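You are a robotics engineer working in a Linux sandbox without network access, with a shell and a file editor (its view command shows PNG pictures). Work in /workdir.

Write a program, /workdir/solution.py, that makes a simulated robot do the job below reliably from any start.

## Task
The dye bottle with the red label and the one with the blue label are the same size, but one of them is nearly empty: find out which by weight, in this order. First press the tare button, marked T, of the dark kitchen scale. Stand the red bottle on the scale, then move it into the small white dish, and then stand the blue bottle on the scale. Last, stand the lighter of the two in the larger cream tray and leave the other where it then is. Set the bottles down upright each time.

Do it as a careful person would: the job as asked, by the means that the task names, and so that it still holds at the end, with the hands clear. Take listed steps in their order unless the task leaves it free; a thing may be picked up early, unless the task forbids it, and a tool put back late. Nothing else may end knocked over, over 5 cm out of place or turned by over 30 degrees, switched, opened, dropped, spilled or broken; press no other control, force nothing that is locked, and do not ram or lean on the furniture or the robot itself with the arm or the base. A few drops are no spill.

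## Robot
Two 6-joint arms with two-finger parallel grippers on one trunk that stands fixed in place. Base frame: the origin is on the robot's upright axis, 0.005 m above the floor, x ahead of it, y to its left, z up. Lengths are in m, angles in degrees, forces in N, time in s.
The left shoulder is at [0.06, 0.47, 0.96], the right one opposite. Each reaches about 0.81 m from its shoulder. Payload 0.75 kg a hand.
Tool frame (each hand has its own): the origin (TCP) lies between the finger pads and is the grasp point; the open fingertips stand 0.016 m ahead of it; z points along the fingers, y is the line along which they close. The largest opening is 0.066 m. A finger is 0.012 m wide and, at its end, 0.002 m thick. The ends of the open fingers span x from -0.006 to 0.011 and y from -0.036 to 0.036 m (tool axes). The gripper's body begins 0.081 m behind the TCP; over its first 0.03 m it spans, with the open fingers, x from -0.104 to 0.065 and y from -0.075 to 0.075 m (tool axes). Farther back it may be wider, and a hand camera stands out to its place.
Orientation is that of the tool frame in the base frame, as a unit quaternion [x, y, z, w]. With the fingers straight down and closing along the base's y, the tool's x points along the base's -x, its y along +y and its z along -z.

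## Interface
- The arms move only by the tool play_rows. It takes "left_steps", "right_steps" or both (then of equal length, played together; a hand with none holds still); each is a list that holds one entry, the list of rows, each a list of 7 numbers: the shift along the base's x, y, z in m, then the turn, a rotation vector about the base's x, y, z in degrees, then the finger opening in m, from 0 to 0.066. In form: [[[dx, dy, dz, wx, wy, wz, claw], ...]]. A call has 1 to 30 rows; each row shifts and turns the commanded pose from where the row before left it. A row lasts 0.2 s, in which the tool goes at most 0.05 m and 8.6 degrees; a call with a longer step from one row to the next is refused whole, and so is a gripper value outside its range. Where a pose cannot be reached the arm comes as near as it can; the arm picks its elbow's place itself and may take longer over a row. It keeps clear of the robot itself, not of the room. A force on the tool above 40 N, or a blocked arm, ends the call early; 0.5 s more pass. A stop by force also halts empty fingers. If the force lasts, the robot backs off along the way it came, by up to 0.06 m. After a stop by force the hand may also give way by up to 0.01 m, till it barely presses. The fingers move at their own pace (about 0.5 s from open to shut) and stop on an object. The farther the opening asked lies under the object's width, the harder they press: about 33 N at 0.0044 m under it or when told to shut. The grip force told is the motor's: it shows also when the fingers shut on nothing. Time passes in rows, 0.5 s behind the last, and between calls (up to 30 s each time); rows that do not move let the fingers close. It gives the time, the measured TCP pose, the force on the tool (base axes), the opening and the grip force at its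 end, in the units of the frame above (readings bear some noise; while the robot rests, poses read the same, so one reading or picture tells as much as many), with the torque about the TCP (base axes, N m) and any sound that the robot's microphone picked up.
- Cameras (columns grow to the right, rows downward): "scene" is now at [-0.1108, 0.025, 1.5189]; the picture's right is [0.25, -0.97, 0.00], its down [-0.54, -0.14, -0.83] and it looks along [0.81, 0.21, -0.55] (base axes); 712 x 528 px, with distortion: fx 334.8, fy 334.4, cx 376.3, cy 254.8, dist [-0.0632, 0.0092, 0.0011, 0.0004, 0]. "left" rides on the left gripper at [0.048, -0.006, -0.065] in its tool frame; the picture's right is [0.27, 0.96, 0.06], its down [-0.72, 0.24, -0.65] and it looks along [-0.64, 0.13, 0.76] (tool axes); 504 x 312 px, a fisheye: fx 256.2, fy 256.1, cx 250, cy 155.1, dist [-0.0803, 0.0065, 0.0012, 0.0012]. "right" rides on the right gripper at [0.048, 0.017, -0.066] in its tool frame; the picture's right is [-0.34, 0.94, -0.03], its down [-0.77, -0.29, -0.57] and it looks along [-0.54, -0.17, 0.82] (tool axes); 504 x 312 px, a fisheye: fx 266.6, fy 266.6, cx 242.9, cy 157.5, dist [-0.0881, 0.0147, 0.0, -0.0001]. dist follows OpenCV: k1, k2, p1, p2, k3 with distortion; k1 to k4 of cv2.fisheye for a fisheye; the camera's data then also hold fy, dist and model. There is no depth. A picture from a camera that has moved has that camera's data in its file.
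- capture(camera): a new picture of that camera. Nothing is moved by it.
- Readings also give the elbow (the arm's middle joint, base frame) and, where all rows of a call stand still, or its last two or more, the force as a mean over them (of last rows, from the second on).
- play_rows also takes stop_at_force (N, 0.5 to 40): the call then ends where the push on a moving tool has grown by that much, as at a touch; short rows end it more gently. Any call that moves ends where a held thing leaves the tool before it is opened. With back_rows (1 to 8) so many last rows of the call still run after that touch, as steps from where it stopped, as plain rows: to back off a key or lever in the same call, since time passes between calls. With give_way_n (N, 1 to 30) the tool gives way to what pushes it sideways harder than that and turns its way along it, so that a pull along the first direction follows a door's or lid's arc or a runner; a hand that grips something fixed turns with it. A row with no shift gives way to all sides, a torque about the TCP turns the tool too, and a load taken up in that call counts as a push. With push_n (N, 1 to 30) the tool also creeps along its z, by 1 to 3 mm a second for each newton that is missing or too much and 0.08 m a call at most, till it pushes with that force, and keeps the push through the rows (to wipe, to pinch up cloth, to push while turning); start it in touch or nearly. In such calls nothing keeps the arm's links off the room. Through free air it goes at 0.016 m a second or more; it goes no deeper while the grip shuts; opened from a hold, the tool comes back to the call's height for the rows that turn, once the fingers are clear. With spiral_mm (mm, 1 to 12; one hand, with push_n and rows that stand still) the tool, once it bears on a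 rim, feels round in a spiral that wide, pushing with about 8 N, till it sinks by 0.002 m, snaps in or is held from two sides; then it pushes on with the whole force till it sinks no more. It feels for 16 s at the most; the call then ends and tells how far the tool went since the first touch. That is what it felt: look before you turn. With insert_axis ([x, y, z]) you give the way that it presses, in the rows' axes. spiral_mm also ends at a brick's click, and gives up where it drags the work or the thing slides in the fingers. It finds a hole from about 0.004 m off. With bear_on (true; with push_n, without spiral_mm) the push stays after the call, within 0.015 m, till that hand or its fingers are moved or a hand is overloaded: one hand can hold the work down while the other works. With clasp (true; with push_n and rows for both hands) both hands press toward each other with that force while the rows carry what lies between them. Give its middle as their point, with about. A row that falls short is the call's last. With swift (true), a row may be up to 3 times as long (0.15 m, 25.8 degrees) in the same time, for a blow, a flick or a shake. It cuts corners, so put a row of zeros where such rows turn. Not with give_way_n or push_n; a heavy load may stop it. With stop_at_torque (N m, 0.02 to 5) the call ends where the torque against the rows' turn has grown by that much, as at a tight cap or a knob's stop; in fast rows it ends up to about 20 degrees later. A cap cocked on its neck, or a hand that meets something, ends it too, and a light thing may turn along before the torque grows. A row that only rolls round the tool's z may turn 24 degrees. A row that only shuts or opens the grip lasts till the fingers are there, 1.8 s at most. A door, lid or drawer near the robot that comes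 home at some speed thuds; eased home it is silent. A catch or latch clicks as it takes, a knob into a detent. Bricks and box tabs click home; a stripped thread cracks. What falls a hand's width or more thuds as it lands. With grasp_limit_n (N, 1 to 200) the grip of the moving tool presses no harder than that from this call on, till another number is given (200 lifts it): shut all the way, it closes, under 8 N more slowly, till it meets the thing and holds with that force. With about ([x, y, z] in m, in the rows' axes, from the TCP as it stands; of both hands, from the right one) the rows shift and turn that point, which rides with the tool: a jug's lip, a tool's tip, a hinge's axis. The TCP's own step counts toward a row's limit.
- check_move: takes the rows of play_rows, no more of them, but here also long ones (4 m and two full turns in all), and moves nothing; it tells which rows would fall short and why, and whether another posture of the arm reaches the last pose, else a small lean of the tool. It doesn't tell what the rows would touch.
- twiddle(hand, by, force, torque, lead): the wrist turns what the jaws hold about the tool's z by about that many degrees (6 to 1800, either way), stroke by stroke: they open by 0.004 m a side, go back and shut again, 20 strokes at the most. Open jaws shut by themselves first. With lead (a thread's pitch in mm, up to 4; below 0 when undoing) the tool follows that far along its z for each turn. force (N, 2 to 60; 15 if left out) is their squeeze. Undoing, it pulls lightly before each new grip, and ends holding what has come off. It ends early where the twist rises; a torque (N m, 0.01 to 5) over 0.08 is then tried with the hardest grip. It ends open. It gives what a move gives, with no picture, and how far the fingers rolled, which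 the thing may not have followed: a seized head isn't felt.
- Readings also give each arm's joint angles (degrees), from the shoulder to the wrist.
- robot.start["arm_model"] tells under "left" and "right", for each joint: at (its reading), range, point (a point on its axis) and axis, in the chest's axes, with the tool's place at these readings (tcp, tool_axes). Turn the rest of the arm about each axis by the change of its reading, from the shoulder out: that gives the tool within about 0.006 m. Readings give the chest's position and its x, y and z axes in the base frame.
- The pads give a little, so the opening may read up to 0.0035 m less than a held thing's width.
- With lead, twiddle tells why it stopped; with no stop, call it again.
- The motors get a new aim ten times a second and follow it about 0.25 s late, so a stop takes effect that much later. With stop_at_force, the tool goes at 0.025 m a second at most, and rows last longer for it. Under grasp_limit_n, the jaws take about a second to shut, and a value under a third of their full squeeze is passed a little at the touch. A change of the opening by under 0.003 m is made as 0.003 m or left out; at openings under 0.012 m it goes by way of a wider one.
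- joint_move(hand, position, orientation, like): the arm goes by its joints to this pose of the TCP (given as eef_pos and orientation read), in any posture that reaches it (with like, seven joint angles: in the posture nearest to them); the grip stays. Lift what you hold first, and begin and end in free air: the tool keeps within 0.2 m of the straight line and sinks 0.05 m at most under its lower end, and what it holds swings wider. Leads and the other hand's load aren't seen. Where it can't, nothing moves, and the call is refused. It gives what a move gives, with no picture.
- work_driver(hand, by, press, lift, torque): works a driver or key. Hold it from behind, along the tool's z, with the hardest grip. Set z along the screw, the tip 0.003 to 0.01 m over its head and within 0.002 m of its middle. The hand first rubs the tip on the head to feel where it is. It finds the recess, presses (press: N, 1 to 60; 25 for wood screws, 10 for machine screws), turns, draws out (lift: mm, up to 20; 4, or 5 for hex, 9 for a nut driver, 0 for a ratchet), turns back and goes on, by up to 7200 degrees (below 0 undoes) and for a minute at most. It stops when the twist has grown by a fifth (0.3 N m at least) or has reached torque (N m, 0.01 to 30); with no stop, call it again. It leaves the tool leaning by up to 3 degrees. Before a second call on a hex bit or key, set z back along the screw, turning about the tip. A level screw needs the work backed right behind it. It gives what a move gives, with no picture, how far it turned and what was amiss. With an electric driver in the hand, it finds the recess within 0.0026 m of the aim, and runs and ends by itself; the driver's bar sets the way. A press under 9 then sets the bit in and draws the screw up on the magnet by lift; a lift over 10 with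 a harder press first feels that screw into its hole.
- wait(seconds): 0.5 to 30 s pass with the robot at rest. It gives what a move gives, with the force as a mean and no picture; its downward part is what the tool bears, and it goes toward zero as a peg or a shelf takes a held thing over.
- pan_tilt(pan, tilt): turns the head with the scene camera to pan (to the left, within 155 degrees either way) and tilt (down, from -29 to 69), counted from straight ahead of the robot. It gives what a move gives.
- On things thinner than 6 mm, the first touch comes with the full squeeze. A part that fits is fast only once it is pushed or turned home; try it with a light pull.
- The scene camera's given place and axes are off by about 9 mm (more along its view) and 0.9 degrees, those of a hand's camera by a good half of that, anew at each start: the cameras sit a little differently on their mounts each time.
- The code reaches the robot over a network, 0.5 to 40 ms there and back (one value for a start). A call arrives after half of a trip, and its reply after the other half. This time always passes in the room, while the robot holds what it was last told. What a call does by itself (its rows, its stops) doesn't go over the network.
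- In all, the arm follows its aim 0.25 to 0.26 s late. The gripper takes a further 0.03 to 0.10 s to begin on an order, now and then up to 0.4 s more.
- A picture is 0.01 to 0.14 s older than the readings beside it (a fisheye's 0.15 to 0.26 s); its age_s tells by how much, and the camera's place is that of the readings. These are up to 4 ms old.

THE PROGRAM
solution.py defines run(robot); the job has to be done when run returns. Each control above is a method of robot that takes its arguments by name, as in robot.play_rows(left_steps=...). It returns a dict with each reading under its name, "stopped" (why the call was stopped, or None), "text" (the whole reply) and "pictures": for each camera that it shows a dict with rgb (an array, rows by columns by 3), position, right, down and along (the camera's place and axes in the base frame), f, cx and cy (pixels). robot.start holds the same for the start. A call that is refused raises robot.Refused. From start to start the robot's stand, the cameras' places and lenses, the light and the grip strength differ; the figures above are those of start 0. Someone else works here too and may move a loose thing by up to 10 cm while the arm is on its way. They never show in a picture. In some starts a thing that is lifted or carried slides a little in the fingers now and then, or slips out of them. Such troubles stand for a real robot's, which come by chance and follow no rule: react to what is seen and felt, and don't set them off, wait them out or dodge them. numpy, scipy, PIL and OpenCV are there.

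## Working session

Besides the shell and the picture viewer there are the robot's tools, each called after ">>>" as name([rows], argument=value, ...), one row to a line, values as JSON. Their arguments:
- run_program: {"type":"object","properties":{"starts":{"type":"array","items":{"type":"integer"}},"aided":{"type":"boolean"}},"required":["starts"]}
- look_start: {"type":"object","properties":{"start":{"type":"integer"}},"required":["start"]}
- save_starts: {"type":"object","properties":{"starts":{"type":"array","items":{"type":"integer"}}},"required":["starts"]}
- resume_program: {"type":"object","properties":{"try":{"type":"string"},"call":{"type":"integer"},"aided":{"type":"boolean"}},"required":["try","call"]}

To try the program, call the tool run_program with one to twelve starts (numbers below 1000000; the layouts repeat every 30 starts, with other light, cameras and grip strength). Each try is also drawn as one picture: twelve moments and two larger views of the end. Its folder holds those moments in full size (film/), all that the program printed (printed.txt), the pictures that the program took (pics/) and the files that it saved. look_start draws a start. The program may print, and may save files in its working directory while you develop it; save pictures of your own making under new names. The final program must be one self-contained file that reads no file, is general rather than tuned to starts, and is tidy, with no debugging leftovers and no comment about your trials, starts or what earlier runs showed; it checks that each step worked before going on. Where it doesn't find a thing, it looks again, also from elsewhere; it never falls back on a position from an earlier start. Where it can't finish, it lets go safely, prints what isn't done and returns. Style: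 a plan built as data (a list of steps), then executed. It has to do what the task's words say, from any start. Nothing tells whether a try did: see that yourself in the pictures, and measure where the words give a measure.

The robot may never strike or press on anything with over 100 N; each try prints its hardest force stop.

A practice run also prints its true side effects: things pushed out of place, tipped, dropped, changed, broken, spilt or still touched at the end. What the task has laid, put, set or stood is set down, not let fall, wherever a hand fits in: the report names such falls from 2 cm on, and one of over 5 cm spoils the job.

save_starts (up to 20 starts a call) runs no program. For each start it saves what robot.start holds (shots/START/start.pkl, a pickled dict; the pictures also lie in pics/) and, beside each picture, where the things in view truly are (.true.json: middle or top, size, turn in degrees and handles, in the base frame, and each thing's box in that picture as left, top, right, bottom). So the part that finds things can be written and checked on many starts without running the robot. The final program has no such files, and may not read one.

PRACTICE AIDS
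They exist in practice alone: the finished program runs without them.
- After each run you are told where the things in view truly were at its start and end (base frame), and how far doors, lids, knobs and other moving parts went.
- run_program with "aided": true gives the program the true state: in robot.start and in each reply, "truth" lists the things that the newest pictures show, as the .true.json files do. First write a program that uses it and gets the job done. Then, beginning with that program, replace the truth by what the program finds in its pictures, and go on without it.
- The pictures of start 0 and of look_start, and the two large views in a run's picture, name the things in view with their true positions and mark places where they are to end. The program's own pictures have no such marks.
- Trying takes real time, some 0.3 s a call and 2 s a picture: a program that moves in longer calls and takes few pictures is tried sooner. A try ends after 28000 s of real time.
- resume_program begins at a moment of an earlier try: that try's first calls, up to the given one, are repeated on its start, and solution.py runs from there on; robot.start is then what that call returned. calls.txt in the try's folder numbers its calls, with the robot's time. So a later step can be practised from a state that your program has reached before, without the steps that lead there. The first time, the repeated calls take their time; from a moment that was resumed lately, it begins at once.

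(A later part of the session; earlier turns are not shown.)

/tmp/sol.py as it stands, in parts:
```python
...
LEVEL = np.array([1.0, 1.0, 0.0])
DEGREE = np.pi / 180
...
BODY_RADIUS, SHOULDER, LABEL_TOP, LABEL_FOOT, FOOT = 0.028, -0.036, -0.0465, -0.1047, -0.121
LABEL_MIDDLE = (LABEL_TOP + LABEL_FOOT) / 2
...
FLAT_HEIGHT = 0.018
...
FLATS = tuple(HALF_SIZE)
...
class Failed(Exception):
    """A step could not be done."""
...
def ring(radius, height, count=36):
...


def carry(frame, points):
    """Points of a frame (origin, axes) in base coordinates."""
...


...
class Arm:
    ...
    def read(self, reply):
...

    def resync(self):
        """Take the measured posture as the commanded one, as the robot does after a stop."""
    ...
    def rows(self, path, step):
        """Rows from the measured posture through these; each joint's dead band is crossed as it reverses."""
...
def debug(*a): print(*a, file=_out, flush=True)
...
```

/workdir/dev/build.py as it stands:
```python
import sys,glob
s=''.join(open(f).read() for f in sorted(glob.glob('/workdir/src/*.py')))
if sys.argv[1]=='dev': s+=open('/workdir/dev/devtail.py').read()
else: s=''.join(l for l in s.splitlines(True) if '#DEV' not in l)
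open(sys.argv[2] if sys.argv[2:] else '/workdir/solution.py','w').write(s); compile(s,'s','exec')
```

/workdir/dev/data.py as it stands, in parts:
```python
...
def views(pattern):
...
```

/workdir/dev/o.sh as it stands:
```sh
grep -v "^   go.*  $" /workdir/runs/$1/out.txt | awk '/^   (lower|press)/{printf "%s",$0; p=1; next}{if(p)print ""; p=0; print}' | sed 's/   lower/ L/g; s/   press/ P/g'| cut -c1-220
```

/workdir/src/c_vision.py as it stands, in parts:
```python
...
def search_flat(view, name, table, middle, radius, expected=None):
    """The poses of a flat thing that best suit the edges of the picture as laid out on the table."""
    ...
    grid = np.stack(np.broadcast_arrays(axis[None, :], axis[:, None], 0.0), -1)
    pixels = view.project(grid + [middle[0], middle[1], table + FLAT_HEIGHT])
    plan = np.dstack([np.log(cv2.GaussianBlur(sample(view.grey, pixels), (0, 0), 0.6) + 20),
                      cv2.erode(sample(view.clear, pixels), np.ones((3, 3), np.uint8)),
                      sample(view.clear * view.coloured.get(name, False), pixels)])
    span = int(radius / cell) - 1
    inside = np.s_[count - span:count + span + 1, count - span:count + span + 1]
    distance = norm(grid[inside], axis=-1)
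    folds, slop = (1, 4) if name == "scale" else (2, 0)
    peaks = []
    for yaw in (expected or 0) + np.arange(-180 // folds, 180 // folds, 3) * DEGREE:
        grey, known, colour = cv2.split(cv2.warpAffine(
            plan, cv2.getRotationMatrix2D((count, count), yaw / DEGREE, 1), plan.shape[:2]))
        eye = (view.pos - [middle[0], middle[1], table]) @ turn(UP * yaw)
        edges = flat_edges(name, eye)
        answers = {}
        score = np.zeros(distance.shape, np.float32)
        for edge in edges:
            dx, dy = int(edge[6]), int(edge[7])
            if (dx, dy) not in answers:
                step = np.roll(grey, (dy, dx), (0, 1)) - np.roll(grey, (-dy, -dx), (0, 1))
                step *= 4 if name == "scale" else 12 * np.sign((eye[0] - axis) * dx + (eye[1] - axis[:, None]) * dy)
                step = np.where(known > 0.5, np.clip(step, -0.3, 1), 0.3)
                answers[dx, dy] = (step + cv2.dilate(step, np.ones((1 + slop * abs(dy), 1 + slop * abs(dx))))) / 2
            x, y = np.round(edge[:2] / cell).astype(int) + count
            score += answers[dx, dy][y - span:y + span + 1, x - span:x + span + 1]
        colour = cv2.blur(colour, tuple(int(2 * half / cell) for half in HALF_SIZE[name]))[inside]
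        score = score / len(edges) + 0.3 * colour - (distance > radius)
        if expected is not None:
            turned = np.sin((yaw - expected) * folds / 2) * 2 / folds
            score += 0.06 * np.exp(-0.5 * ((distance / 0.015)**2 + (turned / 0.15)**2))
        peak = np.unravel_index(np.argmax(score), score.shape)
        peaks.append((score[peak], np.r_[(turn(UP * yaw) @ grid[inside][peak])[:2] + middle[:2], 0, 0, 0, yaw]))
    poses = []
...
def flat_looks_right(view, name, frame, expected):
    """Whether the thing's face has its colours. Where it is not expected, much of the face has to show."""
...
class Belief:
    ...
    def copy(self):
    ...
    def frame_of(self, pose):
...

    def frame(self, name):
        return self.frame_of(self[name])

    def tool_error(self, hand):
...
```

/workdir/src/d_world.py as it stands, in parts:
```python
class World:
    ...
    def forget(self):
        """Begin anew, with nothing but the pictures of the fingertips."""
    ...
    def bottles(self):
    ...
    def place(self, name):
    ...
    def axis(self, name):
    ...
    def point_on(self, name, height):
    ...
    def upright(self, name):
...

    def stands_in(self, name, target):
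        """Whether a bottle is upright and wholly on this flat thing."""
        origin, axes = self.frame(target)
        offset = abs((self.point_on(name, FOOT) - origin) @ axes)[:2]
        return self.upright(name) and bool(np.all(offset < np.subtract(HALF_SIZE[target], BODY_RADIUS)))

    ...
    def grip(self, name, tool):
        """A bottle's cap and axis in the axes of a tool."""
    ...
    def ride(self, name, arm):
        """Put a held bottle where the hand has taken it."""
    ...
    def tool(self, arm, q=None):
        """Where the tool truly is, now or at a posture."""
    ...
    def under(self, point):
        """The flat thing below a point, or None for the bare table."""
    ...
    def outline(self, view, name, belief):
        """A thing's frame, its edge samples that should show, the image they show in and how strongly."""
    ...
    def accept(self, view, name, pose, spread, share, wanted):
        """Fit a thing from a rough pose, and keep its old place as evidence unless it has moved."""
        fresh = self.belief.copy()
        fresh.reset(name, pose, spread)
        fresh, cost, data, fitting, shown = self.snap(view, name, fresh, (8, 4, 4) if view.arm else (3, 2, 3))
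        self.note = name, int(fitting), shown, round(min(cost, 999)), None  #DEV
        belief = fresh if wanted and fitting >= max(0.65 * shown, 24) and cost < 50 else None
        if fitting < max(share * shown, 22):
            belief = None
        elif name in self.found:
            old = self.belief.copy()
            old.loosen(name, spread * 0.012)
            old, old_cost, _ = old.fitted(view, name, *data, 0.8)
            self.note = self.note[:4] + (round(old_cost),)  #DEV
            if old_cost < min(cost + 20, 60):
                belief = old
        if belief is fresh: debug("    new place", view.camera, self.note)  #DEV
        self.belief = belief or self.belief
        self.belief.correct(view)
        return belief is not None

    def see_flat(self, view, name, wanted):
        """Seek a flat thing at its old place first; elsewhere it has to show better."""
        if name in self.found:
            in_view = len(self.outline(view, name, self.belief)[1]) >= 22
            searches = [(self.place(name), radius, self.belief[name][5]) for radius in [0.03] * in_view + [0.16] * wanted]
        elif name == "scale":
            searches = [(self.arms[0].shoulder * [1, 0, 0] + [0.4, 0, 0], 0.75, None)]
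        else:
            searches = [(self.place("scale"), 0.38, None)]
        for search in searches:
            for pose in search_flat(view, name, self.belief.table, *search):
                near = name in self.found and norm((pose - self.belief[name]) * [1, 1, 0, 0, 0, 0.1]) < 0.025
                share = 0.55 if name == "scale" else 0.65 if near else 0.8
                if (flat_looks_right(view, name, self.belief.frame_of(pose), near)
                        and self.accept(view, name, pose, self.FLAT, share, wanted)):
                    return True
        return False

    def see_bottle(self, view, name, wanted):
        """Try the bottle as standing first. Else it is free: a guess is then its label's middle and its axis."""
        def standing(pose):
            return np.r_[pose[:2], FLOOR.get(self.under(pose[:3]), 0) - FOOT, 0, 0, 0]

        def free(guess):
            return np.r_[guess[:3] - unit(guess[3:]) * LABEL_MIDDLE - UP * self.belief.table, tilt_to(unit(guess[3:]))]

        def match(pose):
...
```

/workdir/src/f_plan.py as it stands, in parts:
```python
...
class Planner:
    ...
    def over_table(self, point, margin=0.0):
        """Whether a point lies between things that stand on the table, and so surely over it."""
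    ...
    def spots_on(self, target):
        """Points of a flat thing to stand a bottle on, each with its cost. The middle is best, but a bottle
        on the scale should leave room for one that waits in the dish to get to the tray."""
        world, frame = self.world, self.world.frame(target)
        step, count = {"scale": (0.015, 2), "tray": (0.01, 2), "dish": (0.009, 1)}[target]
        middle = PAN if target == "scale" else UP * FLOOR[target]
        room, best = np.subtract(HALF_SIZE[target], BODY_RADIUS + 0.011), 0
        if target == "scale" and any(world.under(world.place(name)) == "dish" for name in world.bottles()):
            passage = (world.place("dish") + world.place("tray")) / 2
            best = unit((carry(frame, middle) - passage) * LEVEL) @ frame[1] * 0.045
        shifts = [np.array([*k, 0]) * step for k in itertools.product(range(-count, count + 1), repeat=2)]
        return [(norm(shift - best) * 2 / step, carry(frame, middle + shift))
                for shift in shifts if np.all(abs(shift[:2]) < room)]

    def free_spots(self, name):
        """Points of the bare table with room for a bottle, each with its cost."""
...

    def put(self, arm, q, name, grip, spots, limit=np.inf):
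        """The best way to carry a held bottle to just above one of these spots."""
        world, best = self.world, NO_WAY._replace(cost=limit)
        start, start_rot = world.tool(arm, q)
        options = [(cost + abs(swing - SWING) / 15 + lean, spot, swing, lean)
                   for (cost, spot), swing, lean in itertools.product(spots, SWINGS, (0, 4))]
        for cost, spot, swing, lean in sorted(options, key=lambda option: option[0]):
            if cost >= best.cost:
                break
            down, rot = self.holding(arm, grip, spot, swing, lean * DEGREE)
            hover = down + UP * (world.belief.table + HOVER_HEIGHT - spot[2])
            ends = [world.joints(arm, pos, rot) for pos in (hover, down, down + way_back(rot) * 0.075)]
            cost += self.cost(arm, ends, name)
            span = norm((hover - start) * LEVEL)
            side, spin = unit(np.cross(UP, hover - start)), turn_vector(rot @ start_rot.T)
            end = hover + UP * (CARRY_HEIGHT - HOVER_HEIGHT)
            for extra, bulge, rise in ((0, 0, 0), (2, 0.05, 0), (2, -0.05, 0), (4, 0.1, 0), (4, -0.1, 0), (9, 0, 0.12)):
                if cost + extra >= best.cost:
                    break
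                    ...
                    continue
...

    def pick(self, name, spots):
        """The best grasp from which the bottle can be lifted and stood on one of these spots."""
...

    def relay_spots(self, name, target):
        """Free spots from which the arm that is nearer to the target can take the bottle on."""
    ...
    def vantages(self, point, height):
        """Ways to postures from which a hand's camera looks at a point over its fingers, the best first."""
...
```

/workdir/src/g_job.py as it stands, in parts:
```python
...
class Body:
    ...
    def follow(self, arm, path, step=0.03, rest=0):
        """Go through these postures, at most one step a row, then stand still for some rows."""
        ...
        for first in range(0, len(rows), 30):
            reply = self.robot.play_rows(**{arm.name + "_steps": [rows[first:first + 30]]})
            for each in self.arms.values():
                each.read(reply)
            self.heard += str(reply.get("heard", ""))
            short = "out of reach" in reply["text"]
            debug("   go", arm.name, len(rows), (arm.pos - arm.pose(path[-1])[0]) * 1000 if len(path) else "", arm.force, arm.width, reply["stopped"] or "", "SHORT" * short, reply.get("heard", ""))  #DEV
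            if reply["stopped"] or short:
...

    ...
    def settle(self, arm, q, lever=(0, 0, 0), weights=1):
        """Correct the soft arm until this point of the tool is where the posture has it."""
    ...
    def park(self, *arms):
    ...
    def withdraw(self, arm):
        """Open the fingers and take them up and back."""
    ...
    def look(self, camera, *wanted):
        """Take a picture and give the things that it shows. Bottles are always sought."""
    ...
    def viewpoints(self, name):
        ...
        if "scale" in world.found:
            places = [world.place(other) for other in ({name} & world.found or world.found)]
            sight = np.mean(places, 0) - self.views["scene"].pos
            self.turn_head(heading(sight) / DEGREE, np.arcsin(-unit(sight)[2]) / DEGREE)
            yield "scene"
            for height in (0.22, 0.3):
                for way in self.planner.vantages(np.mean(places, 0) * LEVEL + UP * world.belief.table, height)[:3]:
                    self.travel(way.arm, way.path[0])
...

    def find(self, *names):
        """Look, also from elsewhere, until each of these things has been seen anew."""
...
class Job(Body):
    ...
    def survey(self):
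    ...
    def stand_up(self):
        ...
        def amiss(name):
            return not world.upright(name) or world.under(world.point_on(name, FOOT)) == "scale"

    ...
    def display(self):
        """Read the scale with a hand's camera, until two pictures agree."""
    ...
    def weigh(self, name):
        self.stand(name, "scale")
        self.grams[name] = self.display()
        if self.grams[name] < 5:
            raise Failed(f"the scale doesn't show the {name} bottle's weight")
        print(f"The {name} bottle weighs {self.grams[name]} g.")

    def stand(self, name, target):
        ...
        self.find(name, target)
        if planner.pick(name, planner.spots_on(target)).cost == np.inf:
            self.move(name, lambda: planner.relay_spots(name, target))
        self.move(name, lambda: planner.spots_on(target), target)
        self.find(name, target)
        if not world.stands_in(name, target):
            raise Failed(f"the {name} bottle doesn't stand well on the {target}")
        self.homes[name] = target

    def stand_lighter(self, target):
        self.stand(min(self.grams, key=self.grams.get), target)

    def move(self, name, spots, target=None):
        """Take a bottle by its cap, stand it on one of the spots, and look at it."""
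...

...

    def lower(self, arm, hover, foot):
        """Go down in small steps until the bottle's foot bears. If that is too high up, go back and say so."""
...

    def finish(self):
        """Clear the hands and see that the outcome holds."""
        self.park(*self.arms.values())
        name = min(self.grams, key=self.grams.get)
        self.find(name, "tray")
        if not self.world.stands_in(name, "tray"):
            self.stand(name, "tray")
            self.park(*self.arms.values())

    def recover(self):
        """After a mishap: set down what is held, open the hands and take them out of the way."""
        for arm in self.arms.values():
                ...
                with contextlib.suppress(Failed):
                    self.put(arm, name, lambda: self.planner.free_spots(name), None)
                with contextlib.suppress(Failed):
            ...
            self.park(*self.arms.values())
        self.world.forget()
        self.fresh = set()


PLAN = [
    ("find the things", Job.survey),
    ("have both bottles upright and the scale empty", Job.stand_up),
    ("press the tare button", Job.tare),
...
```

```bash
cd /workdir && export OMP_NUM_THREADS=1 && python3 - <<'E'
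s=open('src/c_vision.py').read()
s=s.replace('''                step = np.roll(grey, (dy, dx), (0, 1)) - np.roll(grey, (-dy, -dx), (0, 1))
                step *= 4 if name == "scale" else 12 * np.sign((eye[0] - axis) * dx + (eye[1] - axis[:, None]) * dy)
                step = np.where(known > 0.5, np.clip(step, -0.3, 1), 0.3)
                answers[dx, dy] = (step + cv2.dilate(step, np.ones((1 + slop * abs(dy), 1 + slop * abs(dx))))) / 2
            x, y = np.round(edge[:2] / cell).astype(int) + count
''','''                shade = np.roll(grey, (-2 * dy, -2 * dx), (0, 1))
                if name != "scale":
                    toward_eye = (eye[0] - axis) * dx + (eye[1] - axis[:, None]) * dy > 0
                    shade = np.where(toward_eye, shade, np.roll(grey, (2 * dy, 2 * dx), (0, 1)))
                step = np.where(known > 0.5, np.clip((grey - shade) * gain, -0.3, 1), 0.3)
                answers[dx, dy] = (step + cv2.dilate(step, np.ones((1 + slop * abs(dy), 1 + slop * abs(dx))))) / 2
            x, y = np.round(edge[:2] / cell - 0.8 * edge[6:8]).astype(int) + count
''')
s=s.replace('''folds, slop = (1, 4) if name == "scale" else (2, 0)''','''folds, slop, gain = (1, 4, 4) if name == "scale" else (2, 0, 12)''')
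open('src/c_vision.py','w').write(s)
s=open('src/d_world.py').read()
a=s.index('    def see_flat'); b=s.index('    def see_bottle')
s=s[:a]+'''    def guess_flat(self, view, name, wanted):
        """Rough poses of a flat thing: at its old place first, then farther afield."""
        table, old = self.belief.table, self.belief[name].copy()
        if name in self.found:
            if len(self.outline(view, name, self.belief)[1]) >= 22:
                yield old
                yield from search_flat(view, name, table, old, 0.03, old[5])
            if wanted:
                yield from search_flat(view, name, table, old, 0.16, old[5])
        elif name == "scale":
            yield from search_flat(view, name, table, [self.arms[0].shoulder[0] + 0.4, 0], 0.75)
        else:
            yield from search_flat(view, name, table, self.middle(), 0.3)

    def see_flat(self, view, name, wanted):
        """Take the first guess that fits; away from its old place a thing has to show better."""
        for pose in self.guess_flat(view, name, wanted):
            change = norm((pose - self.belief[name]) * [1, 1, 0, 0, 0, 0.1]) if name in self.found else np.inf
            share = 0.55 if name == "scale" and change else 0.65 if 0 < change < 0.025 else 0.8
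            if (flat_looks_right(view, name, self.belief.frame_of(pose), change < 0.025)
                    and self.accept(view, name, pose, self.FLAT, share, wanted)):
                return True
        return False

'''+s[b:]
s=s.replace('''    def frame(self, name):
        return self.belief.frame(name)
''','''    def middle(self):
        return np.mean([self.place(name) for name in self.found], 0)

    def frame(self, name):
        return self.belief.frame(name)
''')
s=s.replace("if fitting < max(share * shown, 22):","if fitting < max(share * shown - 0.1 * max(shown - 20, 0) * (share > 0.7), 22):")
open('src/d_world.py','w').write(s)
E
(python3 dev/t4.py > /tmp/t4_new.txt &  DBG=scale,dish python3 dev/rp.py 010_start18 0 5 6 7 | grep -v "scene False"; DBG=scale python3 dev/rp.py 010_start1;  DBG=scale python3 dev/rp.py 009_start1 1 2 3 4; wait); cat /tmp/t4_new.txt | grep -E "no-(tray|dish|scale)|[0-9]{3},"
```

```text
0    new place scene ('scale', 73, 80, 10, None)
     scene True ('scale', 73, 80, 10, None) [ 352. -287.    0.    0.    0. -179.] 
    new place scene ('red', 90, 90, 7, None)
    new place scene ('blue', 108, 108, 7, None)
    new place scene ('yellow', 109, 109, 4, None)
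    new place scene ('tray', 43, 56, 5, None)
 look 19s scene  S T[10,-7,10] no-dish R[20,-15,1]t97/98 B Y[12,-8,10] 
1     scene True ('scale', 69, 72, 8, 8) [ 349. -280.    0.    0.    0. -179.] 
     looks wrong dish [ 499. -360.  920.] -81 False
 look 19s scene  S T[10,-7,10] no-dish R[17,-12,4]t97/98 B Y[13,-8,9] 
2     scene True ('scale', 69, 72, 8, 8) [ 349. -280.    0.    0.    0. -179.] 
     looks wrong dish [ 498. -359.  919.] -81 False
 look 19s scene  S T[10,-7,9] no-dish R[15,-11,5]t98/98 B Y[13,-8,9] 
3     scene True ('scale', 70, 72, 7, 7) [ 343. -274.    0.    0.    0. -179.] 
     looks wrong dish [ 493. -352.  919.] -84 False
 look 26s scene  S T[3,-2,9] no-dish R[7,-5,6]t98/98 B Y[4,-3,9] 
4     right False ('scale', 16, 34, 2, None) [ 342. -272.    0.    0.    0. -179.] 
     right False ('scale', 16, 34, 2, None) [ 344. -274.    0.    0.    0. -179.] 
     looks wrong scale [ 318. -280.  913.] -90 False
     right False ('scale', 19, 57, 4, None) [ 353. -245.    0.    0.    0. -266.] 
     looks wrong scale [ 357. -298.  913.] 9 False
     right False ('scale', 16, 34, 2, None) [ 344. -274.    0.    0.    0. -179.] 
     looks wrong scale [ 318. -280.  913.] -90 False
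     looks wrong scale [ 352. -342.  913.] -93 False
     right False ('scale', 6, 28, 5, None) [ 232. -325.    0.    0.    0. -316.] 
     right False ('dish', 16, 43, 16, None) [ 367. -475.    0.    0.    0.   -9.] 
     right False ('dish', 27, 36, 6, None) [ 382. -480.    0.    0.    0.  -18.] 
     right False ('dish', 18, 39, 4, None) [ 360. -461.    0.    0.    0.   66.] 
     looks wrong dish [ 488. -352.  914.] -84 False
 look 31s right  no-scale T[3,0,4] no-dish R[4,0,3]t98/98 B[3,0,3] Y[4,0,3] [0, -1, 1, -1, 1, -2]
5     right False ('scale', 0, 1, 999, None) [ 344. -277.    0.    0.    0. -182.] 
     looks wrong scale [ 335. -329.  911.] -87 False
     looks wrong scale [ 240. -399.  911.] -111 False
     looks wrong scale [ 339. -369.  911.] -78 False
    new place right ('dish', 40, 40, 0, None)
     right True ('dish', 40, 40, 0, None) [ 372. -469.    0.    0.    0.   69.] 
 look 50s right  no-scale T[0,-4,1] D[0,-3,1] R[0,-3,1]t98/98 Y[0,-4,1] [1, 0, 2, 2, 1, -1]
6     looks wrong scale [ 369. -212.  913.] 153 False
     looks wrong scale [ 363. -229.  913.] 69 False
     looks wrong scale [ 385. -250.  913.] 57 False
     right False ('scale', 7, 14, 3, None) [ 353. -278.    0.    0.    0. -179.] 
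     right True ('dish', 31, 31, 1, 2) [ 373. -469.    0.    0.    0.   70.] 
 look 58s right  no-scale no-tray D[1,-2,4] R[1,-2,3]t98/98 [-2, -2, -4, 0, 1, -1]
7     looks wrong scale [ 361. -210.  914.] 156 False
     looks wrong scale [ 365. -239.  914.] -120 False
     looks wrong scale [ 404. -232.  914.] 147 False
     looks wrong scale [ 443. -308.  914.] 27 False
     right True ('dish', 23, 23, 1, 1) [ 373. -469.    0.    0.    0.   70.] 
 look 61s right  no-scale no-tray D[1,-2,4] R[1,-2,4]t98/98 [-1, -2, -4, 0, 1, -1]
0    new place scene ('scale', 79, 80, 7, None)
     scene True ('scale', 79, 80, 7, None) [ 366. -266.    0.    0.    0. -179.] 
    new place scene ('red', 108, 108, 4, None)
    new place scene ('blue', 108, 108, 5, None)
    new place scene ('yellow', 110, 110, 5, None)
    new place scene ('tray', 56, 56, 2, None)
    new place scene ('dish', 28, 28, 0, None)
 look 19s scene  S T[5,3,-6] D[3,4,-6] R[5,6,-6] B Y[4,4,-6] 
1     looks wrong scale [ 510. -291.  907.] -174 False
     looks wrong scale [ 397. -358.  907.] 12 False
     right False ('scale', 0, 1, 999, None) [ 372. -273.    0.    0.    0. -179.] 
     looks wrong scale [ 485. -320.  907.] -84 False
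 look 38s right  no-scale T[-3,-4,-6] no-dish Y[-6,-4,-6] [3, 1, 0, 0, 2, -5]
2     right True ('scale', 41, 50, 7, 9) [ 370. -273.    0.    0.    0. -179.] 
 look 48s right  S[-4,1,-2] no-tray no-dish [4, 0, -4, 0, 0, -5]
3     right True ('scale', 33, 41, 6, 8) [ 367. -272.    0.    0.    0. -179.] 
 look 51s right  S[-2,0,-1] no-tray no-dish [1, 2, -4, -1, 0, -4]
0    new place scene ('scale', 79, 80, 7, None)
     scene True ('scale', 79, 80, 7, None) [ 366. -266.    0.    0.    0. -179.] 
    new place scene ('red', 108, 108, 4, None)
    new place scene ('blue', 108, 108, 5, None)
    new place scene ('yellow', 110, 110, 4, None)
    new place scene ('tray', 56, 56, 2, None)
    new place scene ('dish', 28, 28, 0, None)
 look 19s scene  S T[5,3,-6] D[3,4,-6] R[5,6,-6] B Y[4,4,-6] 
1     looks wrong scale [ 510. -291.  907.] -174 False
     looks wrong scale [ 403. -357.  907.] 9 False
     right False ('scale', 0, 1, 999, None) [ 372. -273.    0.    0.    0. -179.] 
     looks wrong scale [ 383. -369.  907.] 24 False
 look 38s right  no-scale T[-4,-4,-6] D[-6,-2,-6] Y[-5,-4,-6] [3, 1, 0, 0, 2, -5]
2     right False ('scale', 41, 56, 12, None) [ 370. -273.    0.    0.    0. -179.] 
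     right True ('scale', 42, 57, 14, 14) [ 359. -268.    0.    0.    0. -185.] 
 look 48s right  S[-3,1,-1] no-tray no-dish [3, 0, -6, 0, -1, -5]
3     scene True ('scale', 70, 70, 7, 7) [ 368. -272.    0.    0.    0. -179.] 
 look 48s scene  S[-3,1,-1] no-tray no-dish R[-7,2,-1] B[-4,-2,-1] 
4     right True ('scale', 25, 29, 5, 6) [ 368. -272.    0.    0.    0. -179.] 
 look 52s right  S[-2,0,0] no-tray no-dish [0, 2, -6, -1, -1, -4]
4 3.3  S[-6,10,1] no-tray D[-6,13,1] R[-3,11,2] B[-8,11,2] Y
7 2.7  S[-12,3,-8] T[-13,3,-8] no-dish R[-12,1,-8] B[-12,4,-8] Y[-10,3,-8]
13 3.3  S[3,-1,-3] T[4,-3,-3] no-dish no-red no-blue Y
18 4.1  S[8,-8,9] T[9,-7,9] no-dish R[19,-13,1]t98/98 B[8,-7,8] no-yellow
23 3.7  S[0,5,14] T[2,4,14] no-dish no-red B[0,3,14] Y
26 4.2  S[-7,4,1] no-tray no-dish no-red B[-7,4,1] Y
28 3.5  S[-5,-4,12] T[-3,-6,12] no-dish no-red B[-2,-5,13] Y
29 3.3  S[1,-4,-11] T[1,-5,-11] no-dish no-red B[1,-3,-11] Y
43 2.7  S[-12,2,0] no-tray D[-13,2,0] R[-13,1,1] no-blue Y
108 3.4  S[-2,-18,-5] T[-3,-24,-5] no-dish R[3,-27,-13]t98/98 B[1,-23,-5] no-yellow
```

```bash
cd /workdir && export OMP_NUM_THREADS=1 && python3 - <<'E'
s=open('src/d_world.py').read()
s=s.replace("if fitting < max(share * shown - 0.1 * max(shown - 20, 0) * (share > 0.7), 22):","if fitting < np.clip(share * shown, 22, 42):")
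s=s.replace('''share = 0.55 if name == "scale" and change else 0.65 if 0 < change < 0.025 else 0.8''','''share = (0.65 if 0 < change < 0.025 else 0.8) - 0.1 * (name == "scale")''')
open('src/d_world.py','w').write(s)

s=open('src/f_plan.py').read()
s=s.replace('''        if target == "scale" and any(world.under(world.place(name)) == "dish" for name in world.bottles()):
''','''        waiting = any(world.under(world.place(name)) == "dish" for name in world.bottles())
        if target == "scale" and waiting and "tray" in world.found:
''')
open('src/f_plan.py','w').write(s)

s=open('src/g_job.py').read()
s=s.replace('''            reply = self.robot.play_rows(**{arm.name + "_steps": [rows[first:first + 30]]})
''','''            try:
                reply = self.robot.play_rows(**{arm.name + "_steps": [rows[first:first + 30]]})
            except self.robot.Refused as refusal:
                arm.resync()
                raise Failed(f"a move was refused: {refusal}") from refusal
''')
s=s.replace('''            places = [world.place(other) for other in ({name} & world.found or world.found)]
            sight = np.mean(places, 0) - self.views["scene"].pos
''','''            place = world.place(name) if name in world.found else world.middle()
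            sight = place - self.views["scene"].pos
''').replace("self.planner.vantages(np.mean(places, 0) * LEVEL","self.planner.vantages(place * LEVEL")
s=s.replace('''        self.stand(name, "scale")
        self.grams[name] = self.display()
''','''        self.stand(name, "scale")
        if any(self.world.bears_on_scale(other) for other in self.world.bottles() - {name}):
            raise Failed("another bottle is on the scale")
        self.grams[name] = self.display()
''')
s=s.replace('''not world.upright(name) or world.under(world.point_on(name, FOOT)) == "scale"''','''not world.upright(name) or world.bears_on_scale(name)''')
s=s.replace('''        if planner.pick(name, planner.spots_on(target)).cost == np.inf:
            self.move(name, lambda: planner.relay_spots(name, target))
        self.move(name, lambda: planner.spots_on(target), target)
        self.find(name, target)
        if not''','''        if not world.stands_in(name, target):
            if planner.pick(name, planner.spots_on(target)).cost == np.inf:
                self.move(name, lambda: planner.relay_spots(name, target))
            self.move(name, lambda: planner.spots_on(target), target)
            self.find(name, target)
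        if not''')
a=s.index('    def move(self'); b=s.index('    def pick(self')
s=s[:a]+'''    def move(self, name, spots, *targets):
        """Take a bottle by its cap, stand it on one of the spots, which go with the targets, and look at it."""
        arm = self.pick(name, spots)
        self.put(arm, name, spots, *targets)
        if not {name, *targets} <= self.look("scene", *FLATS):
            self.look(arm.name, *targets)
        self.find(name)

'''+s[b:]
a=s.index('    def put(self'); b=s.index('    def lower(self')
s=s[:a]+'''    def put(self, arm, name, spots, *targets):
        """Carry the held bottle until it is seen right over a spot, set it down and let go."""
        world, planner = self.world, self.planner
        seen, asides = set(), 2
        for _ in range(12):
            world.ride(name, arm)
            shown = self.look(arm.name, *targets) | self.look("scene", *FLATS)
            seen |= shown
            if name in shown:
                world.held[name] = world.grip(name, world.tool(arm))
            cap, axis = grip = world.held[name]
            way = planner.put(arm, arm.q, name, grip, spots())
            if way.cost == np.inf:
                raise Failed(f"there is no clear way to set the {name} bottle down")
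            hover, foot = way.path[-1], cap + axis * FOOT
            miss = max(norm(arm.miss(hover, point) * LEVEL) for point in (cap, foot))
            debug("  put", name, targets, "seen" if seen.issuperset(targets) else "UNSEEN", round(way.cost, 1), "miss", round(miss * 1000), cap * 1000, axis / DEGREE)  #DEV
            if miss < 0.02 and asides and not seen.issuperset(targets):
                asides -= 1
                around = planner.spots_around(carry(world.tool(arm), foot))[asides::2]
                self.follow(arm, planner.put(arm, arm.q, name, grip, around).path, 0.022, rest=1)
                continue
            self.follow(arm, way.path, 0.022, rest=1)
            self.settle(arm, hover, foot, (0.7, 0.7, 0.4))
            if miss > 0.09:
                seen = set()
            elif miss < 0.007 and self.lower(arm, hover, foot):
                self.withdraw(arm)
                return
        raise Failed(f"the {name} bottle doesn't come to rest over its place")

'''+s[b:]
a=s.index('    def finish(self'); b=s.index('    def recover(self')
s=s[:a]+'''    def finish(self):
        """Clear the hands and see that both bottles still stand where they belong."""
        self.park(*self.arms.values())
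        for name, target in self.homes.items():
            self.stand(name, target)
        self.park(*self.arms.values())

'''+s[b:]
s=s.replace("self.put(arm, name, lambda: self.planner.free_spots(name), None)","self.put(arm, name, lambda: self.planner.free_spots(name))")
s=s.replace('''        self.world.forget()
        self.fresh = set()
''','''        self.world.forget()
        self.fresh = set()
        with contextlib.suppress(Failed):
            self.survey()
        with contextlib.suppress(Failed):
            self.park(*self.arms.values())
''')
s=s.replace('''set down what is held, open the hands and take them out of the way."""''','''set down what is held, take the hands out of the way and look at everything anew."""''')
open('src/g_job.py','w').write(s)

s=open('src/d_world.py').read()
s=s.replace('''    def stands_in(self''','''    def bears_on_scale(self, name):
        return self.under(self.point_on(name, LABEL_MIDDLE)) == "scale"

    def stands_in(self''')
open('src/d_world.py','w').write(s)
s=open('src/f_plan.py').read()
s=s.replace('''    def put(self, arm''','''    def spots_around(self, point):
        """Points to hold a bottle over so that it no longer hides what is below this one."""
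        spots = point * LEVEL + ring(0.07, self.world.belief.table + FLAT_HEIGHT, 8)
        return [(5 * (not self.over_table(spot, 0.02)), spot) for spot in spots]

    def put(self, arm''')
open('src/f_plan.py','w').write(s)
E
python3 dev/build.py dev
```

```text
(no output)
```

>>> run_program(starts=[1,18,13,26], aided=true)

```text
start 1: the program ran to its end; ended at 191 s after 147 calls; force stops 0; side effects: none; picture: runs/011_start1/film.png
truly, at the start (base frame, m): kitchen scale tare button middle [0.315, -0.188, 0.933], slid to -0.0 (shut 0.0, open 0.002); dye bottle middle [0.328, -0.448, 0.977], turned 93.0 degrees; kitchen scale pan top [0.371, -0.291, 0.932], turned -179.0 degrees; gem dish top [0.417, -0.479, 0.917], turned 99.0 degrees; dye bottle middle [0.54, -0.226, 0.977], turned 89.0 degrees; finished work tray top [0.542, -0.348, 0.917], turned 96.0 degrees; dye bottle cap middle [0.328, -0.448, 1.035], turned 93.0 degrees; kitchen scale middle [0.371, -0.273, 0.923], turned -179.0 degrees; dye bottle cap middle [0.54, -0.226, 1.035], turned 89.0 degrees; gem dish middle [0.417, -0.479, 0.923], turned 99.0 degrees; finished work tray middle [0.542, -0.348, 0.923], turned 96.0 degrees; dye bottle cap middle [0.604, -0.527, 1.035], turned 83.0 degrees; dye bottle middle [0.604, -0.527, 0.977], turned 83.0 degrees
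truly, at the end (base frame, m): kitchen scale tare button middle [0.316, -0.187, 0.933], slid to -0.0 (shut 0.0, open 0.002); dye bottle middle [0.542, -0.348, 0.981], turned 102.0 degrees; gem dish top [0.417, -0.479, 0.917], turned 99.0 degrees; dye bottle middle [0.343, -0.26, 0.995], turned 100.0 degrees; finished work tray top [0.542, -0.348, 0.917], turned 96.0 degrees; gem dish middle [0.417, -0.479, 0.923], turned 99.0 degrees; dye bottle cap middle [0.604, -0.527, 1.035], turned 83.0 degrees; dye bottle cap middle [0.343, -0.26, 1.053], turned 100.0 degrees; dye bottle cap middle [0.542, -0.348, 1.039], turned 102.0 degrees; dye bottle middle [0.604, -0.527, 0.977], turned 83.0 degrees
truly, parts that move: kitchen scale tare button slides from 0 (shut) to 2 (open) mm: -0 at the start, -0 to 2 on the way, -0 at the end
The red bottle weighs 71 g.
The blue bottle weighs 196 g.
Done.

start 18: the program ran to its end; ended at 34 s after 10 calls; force stops 0; side effects: none; picture: runs/011_start18/film.png
truly, at the start (base frame, m): kitchen scale tare button middle [0.286, -0.186, 0.929], slid to -0.0 (shut 0.0, open 0.002); dye bottle middle [0.383, -0.4, 0.949], turned 96.0 degrees; kitchen scale pan top [0.34, -0.29, 0.928], turned 180.0 degrees; gem dish top [0.372, -0.467, 0.913], turned 70.0 degrees; dye bottle middle [0.493, -0.223, 0.973], turned 66.0 degrees; finished work tray top [0.514, -0.349, 0.913], turned 96.0 degrees; kitchen scale middle [0.34, -0.272, 0.919], turned 180.0 degrees; dye bottle cap middle [0.493, -0.223, 1.031], turned 66.0 degrees; dye bottle cap middle [0.439, -0.41, 0.941], turned 96.0 degrees; gem dish middle [0.372, -0.467, 0.919], turned 70.0 degrees; finished work tray middle [0.514, -0.349, 0.919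], turned 96.0 degrees; dye bottle cap middle [0.562, -0.526, 1.031], turned 84.0 degrees; dye bottle middle [0.562, -0.526, 0.973], turned 84.0 degrees
truly, at the end (base frame, m): kitchen scale tare button middle [0.286, -0.186, 0.929], slid to -0.0 (shut 0.0, open 0.002); dye bottle middle [0.383, -0.4, 0.949], turned 96.0 degrees; kitchen scale pan top [0.34, -0.29, 0.928], turned 180.0 degrees; gem dish top [0.372, -0.467, 0.913], turned 70.0 degrees; dye bottle middle [0.493, -0.223, 0.973], turned 66.0 degrees; finished work tray top [0.514, -0.349, 0.913], turned 96.0 degrees; dye bottle cap middle [0.562, -0.526, 1.031], turned 84.0 degrees; gem dish middle [0.372, -0.467, 0.919], turned 70.0 degrees; dye bottle cap middle [0.439, -0.41, 0.941], turned 96.0 degrees; dye bottle middle [0.562, -0.526, 0.973], turned 84.0 degrees
truly, parts that move: kitchen scale tare button slides from 0 (shut) to 2 (open) mm: -0 at the start, -0 to -0 on the way, -0 at the end
Trouble with 'have both bottles upright and the scale empty': there is no clear way to the red bottle.
Trouble with 'have both bottles upright and the scale empty': there is no clear way to the red bottle.
Trouble with 'have both bottles upright and the scale empty': there is no clear way to the red bottle.
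Trouble with 'have both bottles upright and the scale empty': there is no clear way to the red bottle.
Trouble with 'have both bottles upright and the scale empty': there is no clear way to the red bottle.
Not done: have both bottles upright and the scale empty; press the tare button; stand the red bottle on the scale and read its weight; move the red bottle into the dish; stand the blue bottle on the scale and read its weight; stand the lighter bottle in the tray; clear the hands and check the outcome.

start 13: the program ran to its end; ended at 224 s after 147 calls; force stops 0; side effects: none; picture: runs/011_start13/film.png
truly, at the start (base frame, m): kitchen scale tare button middle [0.389, -0.015, 0.936], slid to -0.0 (shut 0.0, open 0.002); dye bottle middle [0.566, -0.196, 0.979], turned 121.0 degrees; kitchen scale pan top [0.497, -0.061, 0.935], turned -141.0 degrees; gem dish top [0.644, -0.151, 0.92], turned 140.0 degrees; dye bottle middle [0.574, 0.097, 0.979], turned 142.0 degrees; finished work tray top [0.65, 0.024, 0.92], turned 133.0 degrees; kitchen scale middle [0.486, -0.047, 0.926], turned -141.0 degrees; dye bottle cap middle [0.574, 0.097, 1.037], turned 142.0 degrees; dye bottle cap middle [0.566, -0.196, 1.037], turned 121.0 degrees; gem dish middle [0.644, -0.151, 0.926], turned 140.0 degrees; finished work tray middle [0.65, 0.024, 0.926], turned 133.0 degrees
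truly, at the end (base frame, m): kitchen scale tare button middle [0.389, -0.015, 0.936], slid to -0.0 (shut 0.0, open 0.002); dye bottle middle [0.634, 0.012, 0.983], turned 134.0 degrees; kitchen scale pan top [0.497, -0.061, 0.935], turned -141.0 degrees; gem dish top [0.644, -0.151, 0.92], turned 140.0 degrees; dye bottle middle [0.452, -0.058, 0.997], turned 124.0 degrees; finished work tray top [0.65, 0.024, 0.92], turned 133.0 degrees
truly, parts that move: kitchen scale tare button slides from 0 (shut) to 2 (open) mm: -0 at the start, -0 to 2 on the way, -0 at the end
Trouble with 'stand the red bottle on the scale and read its weight': the bottle slipped out of the fingers.
The red bottle weighs 71 g.
The blue bottle weighs 196 g.
Done.

start 26: the program ran to its end; ended at 231 s after 164 calls; force stops 0; side effects: none; picture: runs/011_start26/film.png
truly, at the start (base frame, m): kitchen scale tare button middle [0.352, 0.12, 0.929], slid to -0.0 (shut 0.0, open 0.002); dye bottle middle [0.52, -0.07, 0.973], turned 116.0 degrees; kitchen scale pan top [0.458, 0.069, 0.928], turned -143.0 degrees; gem dish top [0.6, -0.033, 0.913], turned 115.0 degrees; dye bottle middle [0.521, 0.222, 0.973], turned 113.0 degrees; finished work tray top [0.617, 0.153, 0.913], turned 143.0 degrees; dye bottle cap middle [0.52, -0.07, 1.031], turned 116.0 degrees; dye bottle cap middle [0.521, 0.222, 1.031], turned 113.0 degrees; kitchen scale middle [0.447, 0.083, 0.919], turned -143.0 degrees; gem dish middle [0.6, -0.033, 0.919], turned 115.0 degrees; finished work tray middle [0.617, 0.153, 0.919], turned 143.0 degrees
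truly, at the end (base frame, m): kitchen scale tare button middle [0.352, 0.119, 0.929], slid to -0.0 (shut 0.0, open 0.002); dye bottle middle [0.612, 0.151, 0.977], turned 120.0 degrees; kitchen scale pan top [0.458, 0.069, 0.928], turned -143.0 degrees; gem dish top [0.6, -0.033, 0.913], turned 115.0 degrees; dye bottle middle [0.415, 0.075, 0.991], turned 93.0 degrees; finished work tray top [0.617, 0.153, 0.913], turned 143.0 degrees
truly, parts that move: kitchen scale tare button slides from 0 (shut) to 2 (open) mm: -0 at the start, -0 to 2 on the way, -0 at the end
The red bottle weighs 71 g.
The blue bottle weighs 196 g.
Trouble with 'stand the lighter bottle in the tray': the bottle slipped out of the fingers.
Done.
```

```bash
cd /workdir && for s in 13 18; do echo == $s; bash dev/o.sh 011_start$s | grep -v "new place scene" | cut -c1-170 | head -120; done
```

```text
== 13
STEP find the things
 look 16s scene  S T[5,-2,-4] D[3,-2,-4] R B Y 
STEP have both bottles upright and the scale empty
STEP press the tare button
  way scale left 1.8 [ -53.3   45.3   51.9   -6.4   63.8 -161. ] pitch 69.0
 look 24s left  S[-2,0,4] [1, 0, -1, 0, 0, 0]
  way scale left 0.8 [ -53.7   44.2   52.3   -7.1   64.2 -160.3] pitch 69.0
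 look 25s left  S[-2,1,4] [1, -1, -1, 1, -1, 0]
 P [-0.  -0.4  5.7] 0 P [-0.3 -0.   2.2] 0 P [ 0.8  1.  -0.4] 0 P [-0.3  0.6 -3.6] 0 P [-0.  -0.3 -3.9] 3
   go left 1 [ 0.3 -0.7  1.7] [ 3.6 -4.3  8.8] 0.0   click
 P [ 0.3 -0.7 -5.2] 5 P [ 0.6 -0.9 -5.8] 7
 look 36s left  S[-2,1,4] [1, -1, -1, 1, -1, 0]
 look 38s left  S[-1,2,4] T[0,-1,4] B[1,1,5] [0, -2, 0, 0, 0, 0]
display 0 0.98 [1. 1.]
 look 40s left  S[-1,2,4] T[0,-1,4] B[1,1,5] [0, -2, 0, 1, 0, 0]
display 0 0.98 [1. 1.]
STEP stand the red bottle on the scale and read its weight
 look 40s scene  S[-1,2,4] T[0,-1,4] D[0,0,4] R[0,0,5] Y[1,-1,5] 
  way red right 2.6 [ 22.6  25.3  80.4  40.2  26.8 130.7] pitch 34.0
 look 62s right  no-scale no-tray D[-3,0,1] R[-3,1,2] Y[-2,-1,2] [4, -1, 4, -1, 1, -2]
  way red right 1.1 [ 23.   24.9  82.2  41.7  26.4 131. ] pitch 35.0
 look 80s right  S[-2,1,3] T[-1,-2,3] D[-3,-1,3] R[-3,-1,4] B[0,0,4] [-1, 5, -2, 0, -1, -2]
  way red right 1.0 [ 22.5  25.2  78.5  32.4  30.9 140.4] pitch 38.0
 look 82s right  S[-2,1,3] T[-1,-2,3] D[-3,-1,3] R[-3,-1,4] B[0,0,4] [-1, 4, -3, 0, -1, -2]
  way red right 0.8 [ 22.   24.2  82.5  44.7  25.6 128.2] pitch 33.0
 look 84s right  S[-2,0,3] T[0,-3,3] D[-3,-2,3] R[-3,-1,4] B[0,-1,4] [-1, 5, -1, 0, -1, -2]
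 look 88s shut  R[-2,-3,3]t0/1 
 look 89s right  S[-2,1,3] T[0,-2,3] D[-3,-2,3] R[-4,-2,5]t5/2 B[0,-1,4] [-1, 5, -2, 0, -1, -2]
 look 89s scene  S[-2,1,3] T[0,-2,3] D[-2,-1,3] R[-4,-2,5]t0/2 B[1,-1,4] Y[-1,-3,4] 
  put red ('scale',) seen 1.3 miss 152 [ 3.7  0.7 -3.6] [ 46.4  -0.8 -33.6]
TROUBLE the bottle slipped out of the fingers
 look 99s scene  S T[4,0,-4] D[-2,-4,-4] R B Y 
    new place right ('yellow', 24, 25, 0, 45)
 look 99s right  S D[-2,-18,12] R Y [2, 2, -1, 0, -1, -2]
 look 108s left  S[-2,-2,6] T[0,-6,6] B[1,-3,7] [0, -5, 2, 1, 0, 0]
display 71 0.96 [1. 1.]
 look 109s left  S[-1,-1,7] T[0,-5,7] R[-2,-2,8] B[1,-3,8] [0, -5, 2, 1, 0, 0]
display 71 0.97 [1. 1.]
STEP move the red bottle into the dish
 look 109s scene  S[-2,-2,7] T[0,-6,7] D[-4,-10,7] R[-2,-3,9] Y[2,-7,8] 
  way red right 2.1 [ 33.8  25.5  76.   37.7  29.9 136.4] pitch 34.0
 look 120s right  S[-1,-2,5] T[1,-5,5] D[-3,-9,5] R[-2,-2,7] B[2,-3,6] Y[1,-7,6] [0, 2, 1, 0, -1, -2]
  way red right 0.3 [ 33.9  26.4  75.8  38.6  29.  135. ] pitch 33.0
 look 122s right  S[-1,-2,5] T[1,-6,5] D[-3,-8,5] R[-2,-3,7] B[2,-4,6] [-1, 3, 1, 0, -1, -2]
 look 128s shut  R[-3,-3,6]t0/1 
 look 129s right  S[-1,-2,6] T[1,-6,6] D[-2,-7,6] R[-2,-3,6]t0/1 B[2,-4,6] Y[0,-8,7] [-1, 3, 0, 0, -1, -2]
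 look 129s scene  S[-1,-2,6] T[1,-5,6] no-dish R[-2,-3,7]t1/1 B[2,-4,6] Y[1,-8,6] 
  put red ('dish',) seen 0.3 miss 146 [ 1.6  0.5 -1.6] [ 46.6   0.5 -33.3]
 look 134s right  T[0,-4,5] no-dish R[-3,-5,7]t0/1 B[1,-3,6] Y[0,-6,6] [0, 1, 1, 0, -1, -2]
 look 134s scene  S[-1,-2,5] T[0,-4,5] D[-3,-5,5] R[-4,-5,7]t0/1 B[1,-3,6] Y[0,-6,6] 
  put red ('dish',) seen 2.6 miss 4 [ 1.8  0.2 -1.1] [ 46.7   1.1 -33.2]
 L 15.1 -6.9 L 9.0 -2.1 L 5.5 0.5 L 2.0 0.5 L 1.7 3.7 L 1.7 4.0
 look 143s scene  S[-2,-2,5] T[0,-4,5] D[-4,-5,5] R[-1,-4,6] B[1,-3,6] Y[0,-6,6] 
STEP stand the blue bottle on the scale and read its weight
  way blue left 2.7 [ -30.4   36.8   62.7  -34.4   32.  -137.9] pitch 34.0
 look 152s left  S[-2,-1,5] T[-1,-3,5] D[-4,-3,5] R[-2,-3,7] B[0,-2,6] [2, -8, 1, 0, 0, 0]
  way blue left 1.1 [ -30.4   35.7   64.6  -34.2   30.6 -137.6] pitch 34.0
 look 154s left  S[-2,-1,5] T[-1,-3,5] D[-4,-3,5] R[-2,-2,7] B[0,-2,6] [2, -8, 2, 0, 0, 0]
 look 158s shut  B[1,0,5]t0/1 
 look 159s left  no-scale T[-1,-3,5] D[-4,-2,5] R[-2,-2,7] [1, -7, 0, 0, 0, 0]
 look 159s scene  S[-2,-1,5] T[-1,-3,5] D[-4,-2,5] R[-2,-2,7] B[1,-1,4]t0/1 Y[0,-4,6] 
  put blue ('scale',) seen 2.1 miss 193 [ 3.5 -1.2 -2.3] [ 46.2   0.8 -33.8]
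 look 165s left  S[-1,-1,4] D[-3,-2,4] R[-3,-2,6] [-2, -7, 5, 0, 0, 0]
 look 165s scene  S[-1,-1,4] no-tray D[-4,-2,4] R[-2,-2,6] B[2,-1,2]t0/1 Y[0,-3,5] 
  put blue ('scale',) seen 2.9 miss 3 [-1.9 -3.8  1.9] [ 46.8   0.7 -33. ]
 L 6.3 -2.1 L 1.0 -1.3 L -2.6 0.4 L -3.0 3.6
 look 173s scene  S[-2,-1,4] no-tray D[-4,-2,4] R[-2,-2,6] B[4,-1,1] Y[0,-3,5] 
 look 173s left  S[-1,-1,5] D[-3,-2,5] R[-2,-2,7] B[-1,0,6] [0, -7, 1, 0, 0, 0]
display 196 0.94 [1.  0.9]
 look 175s left  S[-1,-1,5] D[-3,-2,5] R[-2,-2,7] B[-1,0,6] [0, -7, 0, 0, 0, 0]
display 196 0.94 [1.  0.9]
STEP stand the lighter bottle in the tray
 look 175s scene  S[-1,-1,5] no-tray D[-4,-2,5] R[-2,-2,7] B[-1,0,6] Y[1,-3,5] 
 look 181s scene  S T[0,-3,5] D[-4,-2,5] R B Y 
  way red right 11.2 [22.6 38.8 68.3 81.6 19.9 94.6] pitch 18.0
 look 190s right  T[0,-3,4] D[-4,-3,4] R[-2,-3,6] Y[0,-4,4] [0, 7, 3, 1, -1, -3]
  way red right 8.9 [22.2 38.7 68.9 82.2 19.5 93.6] pitch 19.0
 look 193s right  T[0,-3,4] D[-4,-3,4] R[-2,-3,6] Y[0,-5,4] [0, 7, 3, 1, -1, -2]
 look 197s shut  R[-3,-3,6] 
 look 199s right  T[0,-3,4] R[-2,-3,5]t2/2 Y[0,-4,5] [0, 6, 1, 1, -1, -2]
 look 199s scene  S[-1,-2,4] T[0,-3,4] D[-4,-3,4] R[-2,-3,5]t2/2 B[-1,-1,5] Y[0,-4,4] 
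  put red ('tray',) seen 13.9 miss 172 [ 1.4  0.1 -2.1] [ 54.    0.2 -19.1]
 look 204s right  no-tray R[0,-3,7]t2/1 Y[0,-4,4] [2, 5, 3, 0, 0, -4]
 look 204s scene  S[-1,-1,4] T[-1,-3,4] D[-4,-4,4] R[-2,-2,5]t2/1 B[0,-1,5] 
  put red ('tray',) seen 7.7 miss 9 [ 1.4 -0.2 -1.8] [ 54.1   0.8 -18.9]
 look 206s right  no-tray R[-2,-2,4]t1/2 Y[0,-4,5] [-1, 5, -1, 0, 0, -3]
 look 206s scene  S[-1,-1,4] T[-1,-3,4] D[-4,-4,4] R[-1,-3,4]t1/2 B[0,0,5] 
  put red ('tray',) seen 7.9 miss 2 [ 1.8  0.2 -2. ] [ 54.   -0.1 -19.2]
 L 23.4 3.4 L 15.0 -4.4 L 12.4 1.4 L 10.4 2.0 L 2.6 -3.8 L 1.2 2.6 L 1.0 3.8 L 0.9 3.9
 look 218s scene  S[-1,-1,4] T[-2,-3,4] D[-4,-5,4] R[2,-3,4] B[-1,0,5] 
STEP clear the hands and check the outcome
 look 224s scene  S T[-2,-3,4] D[-5,-5,4] R B Y 
== 18
STEP find the things
 look 19s scene  S T[11,-8,10] no-dish R[22,-15,0]t97/98 B Y[14,-9,10] 
STEP have both bottles upright and the scale empty
TROUBLE there is no clear way to the red bottle
 look 19s scene  S T[11,-8,10] no-dish R[20,-14,2]t97/98 B Y[14,-9,10] 
TROUBLE there is no clear way to the red bottle
 look 19s scene  S T[11,-8,10] no-dish R[20,-14,2]t97/98 B Y[14,-9,10] 
TROUBLE there is no clear way to the red bottle
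 look 19s scene  S T[11,-7,10] no-dish R[19,-14,2]t97/98 B Y[13,-9,10] 
TROUBLE there is no clear way to the red bottle
 look 19s scene  S T[9,-7,10] no-dish R[19,-14,1]t97/98 B Y[12,-8,10] 
TROUBLE there is no clear way to the red bottle
 look 19s scene  S T[11,-7,10] no-dish R[19,-14,2]t97/98 B Y[13,-9,10] 
```

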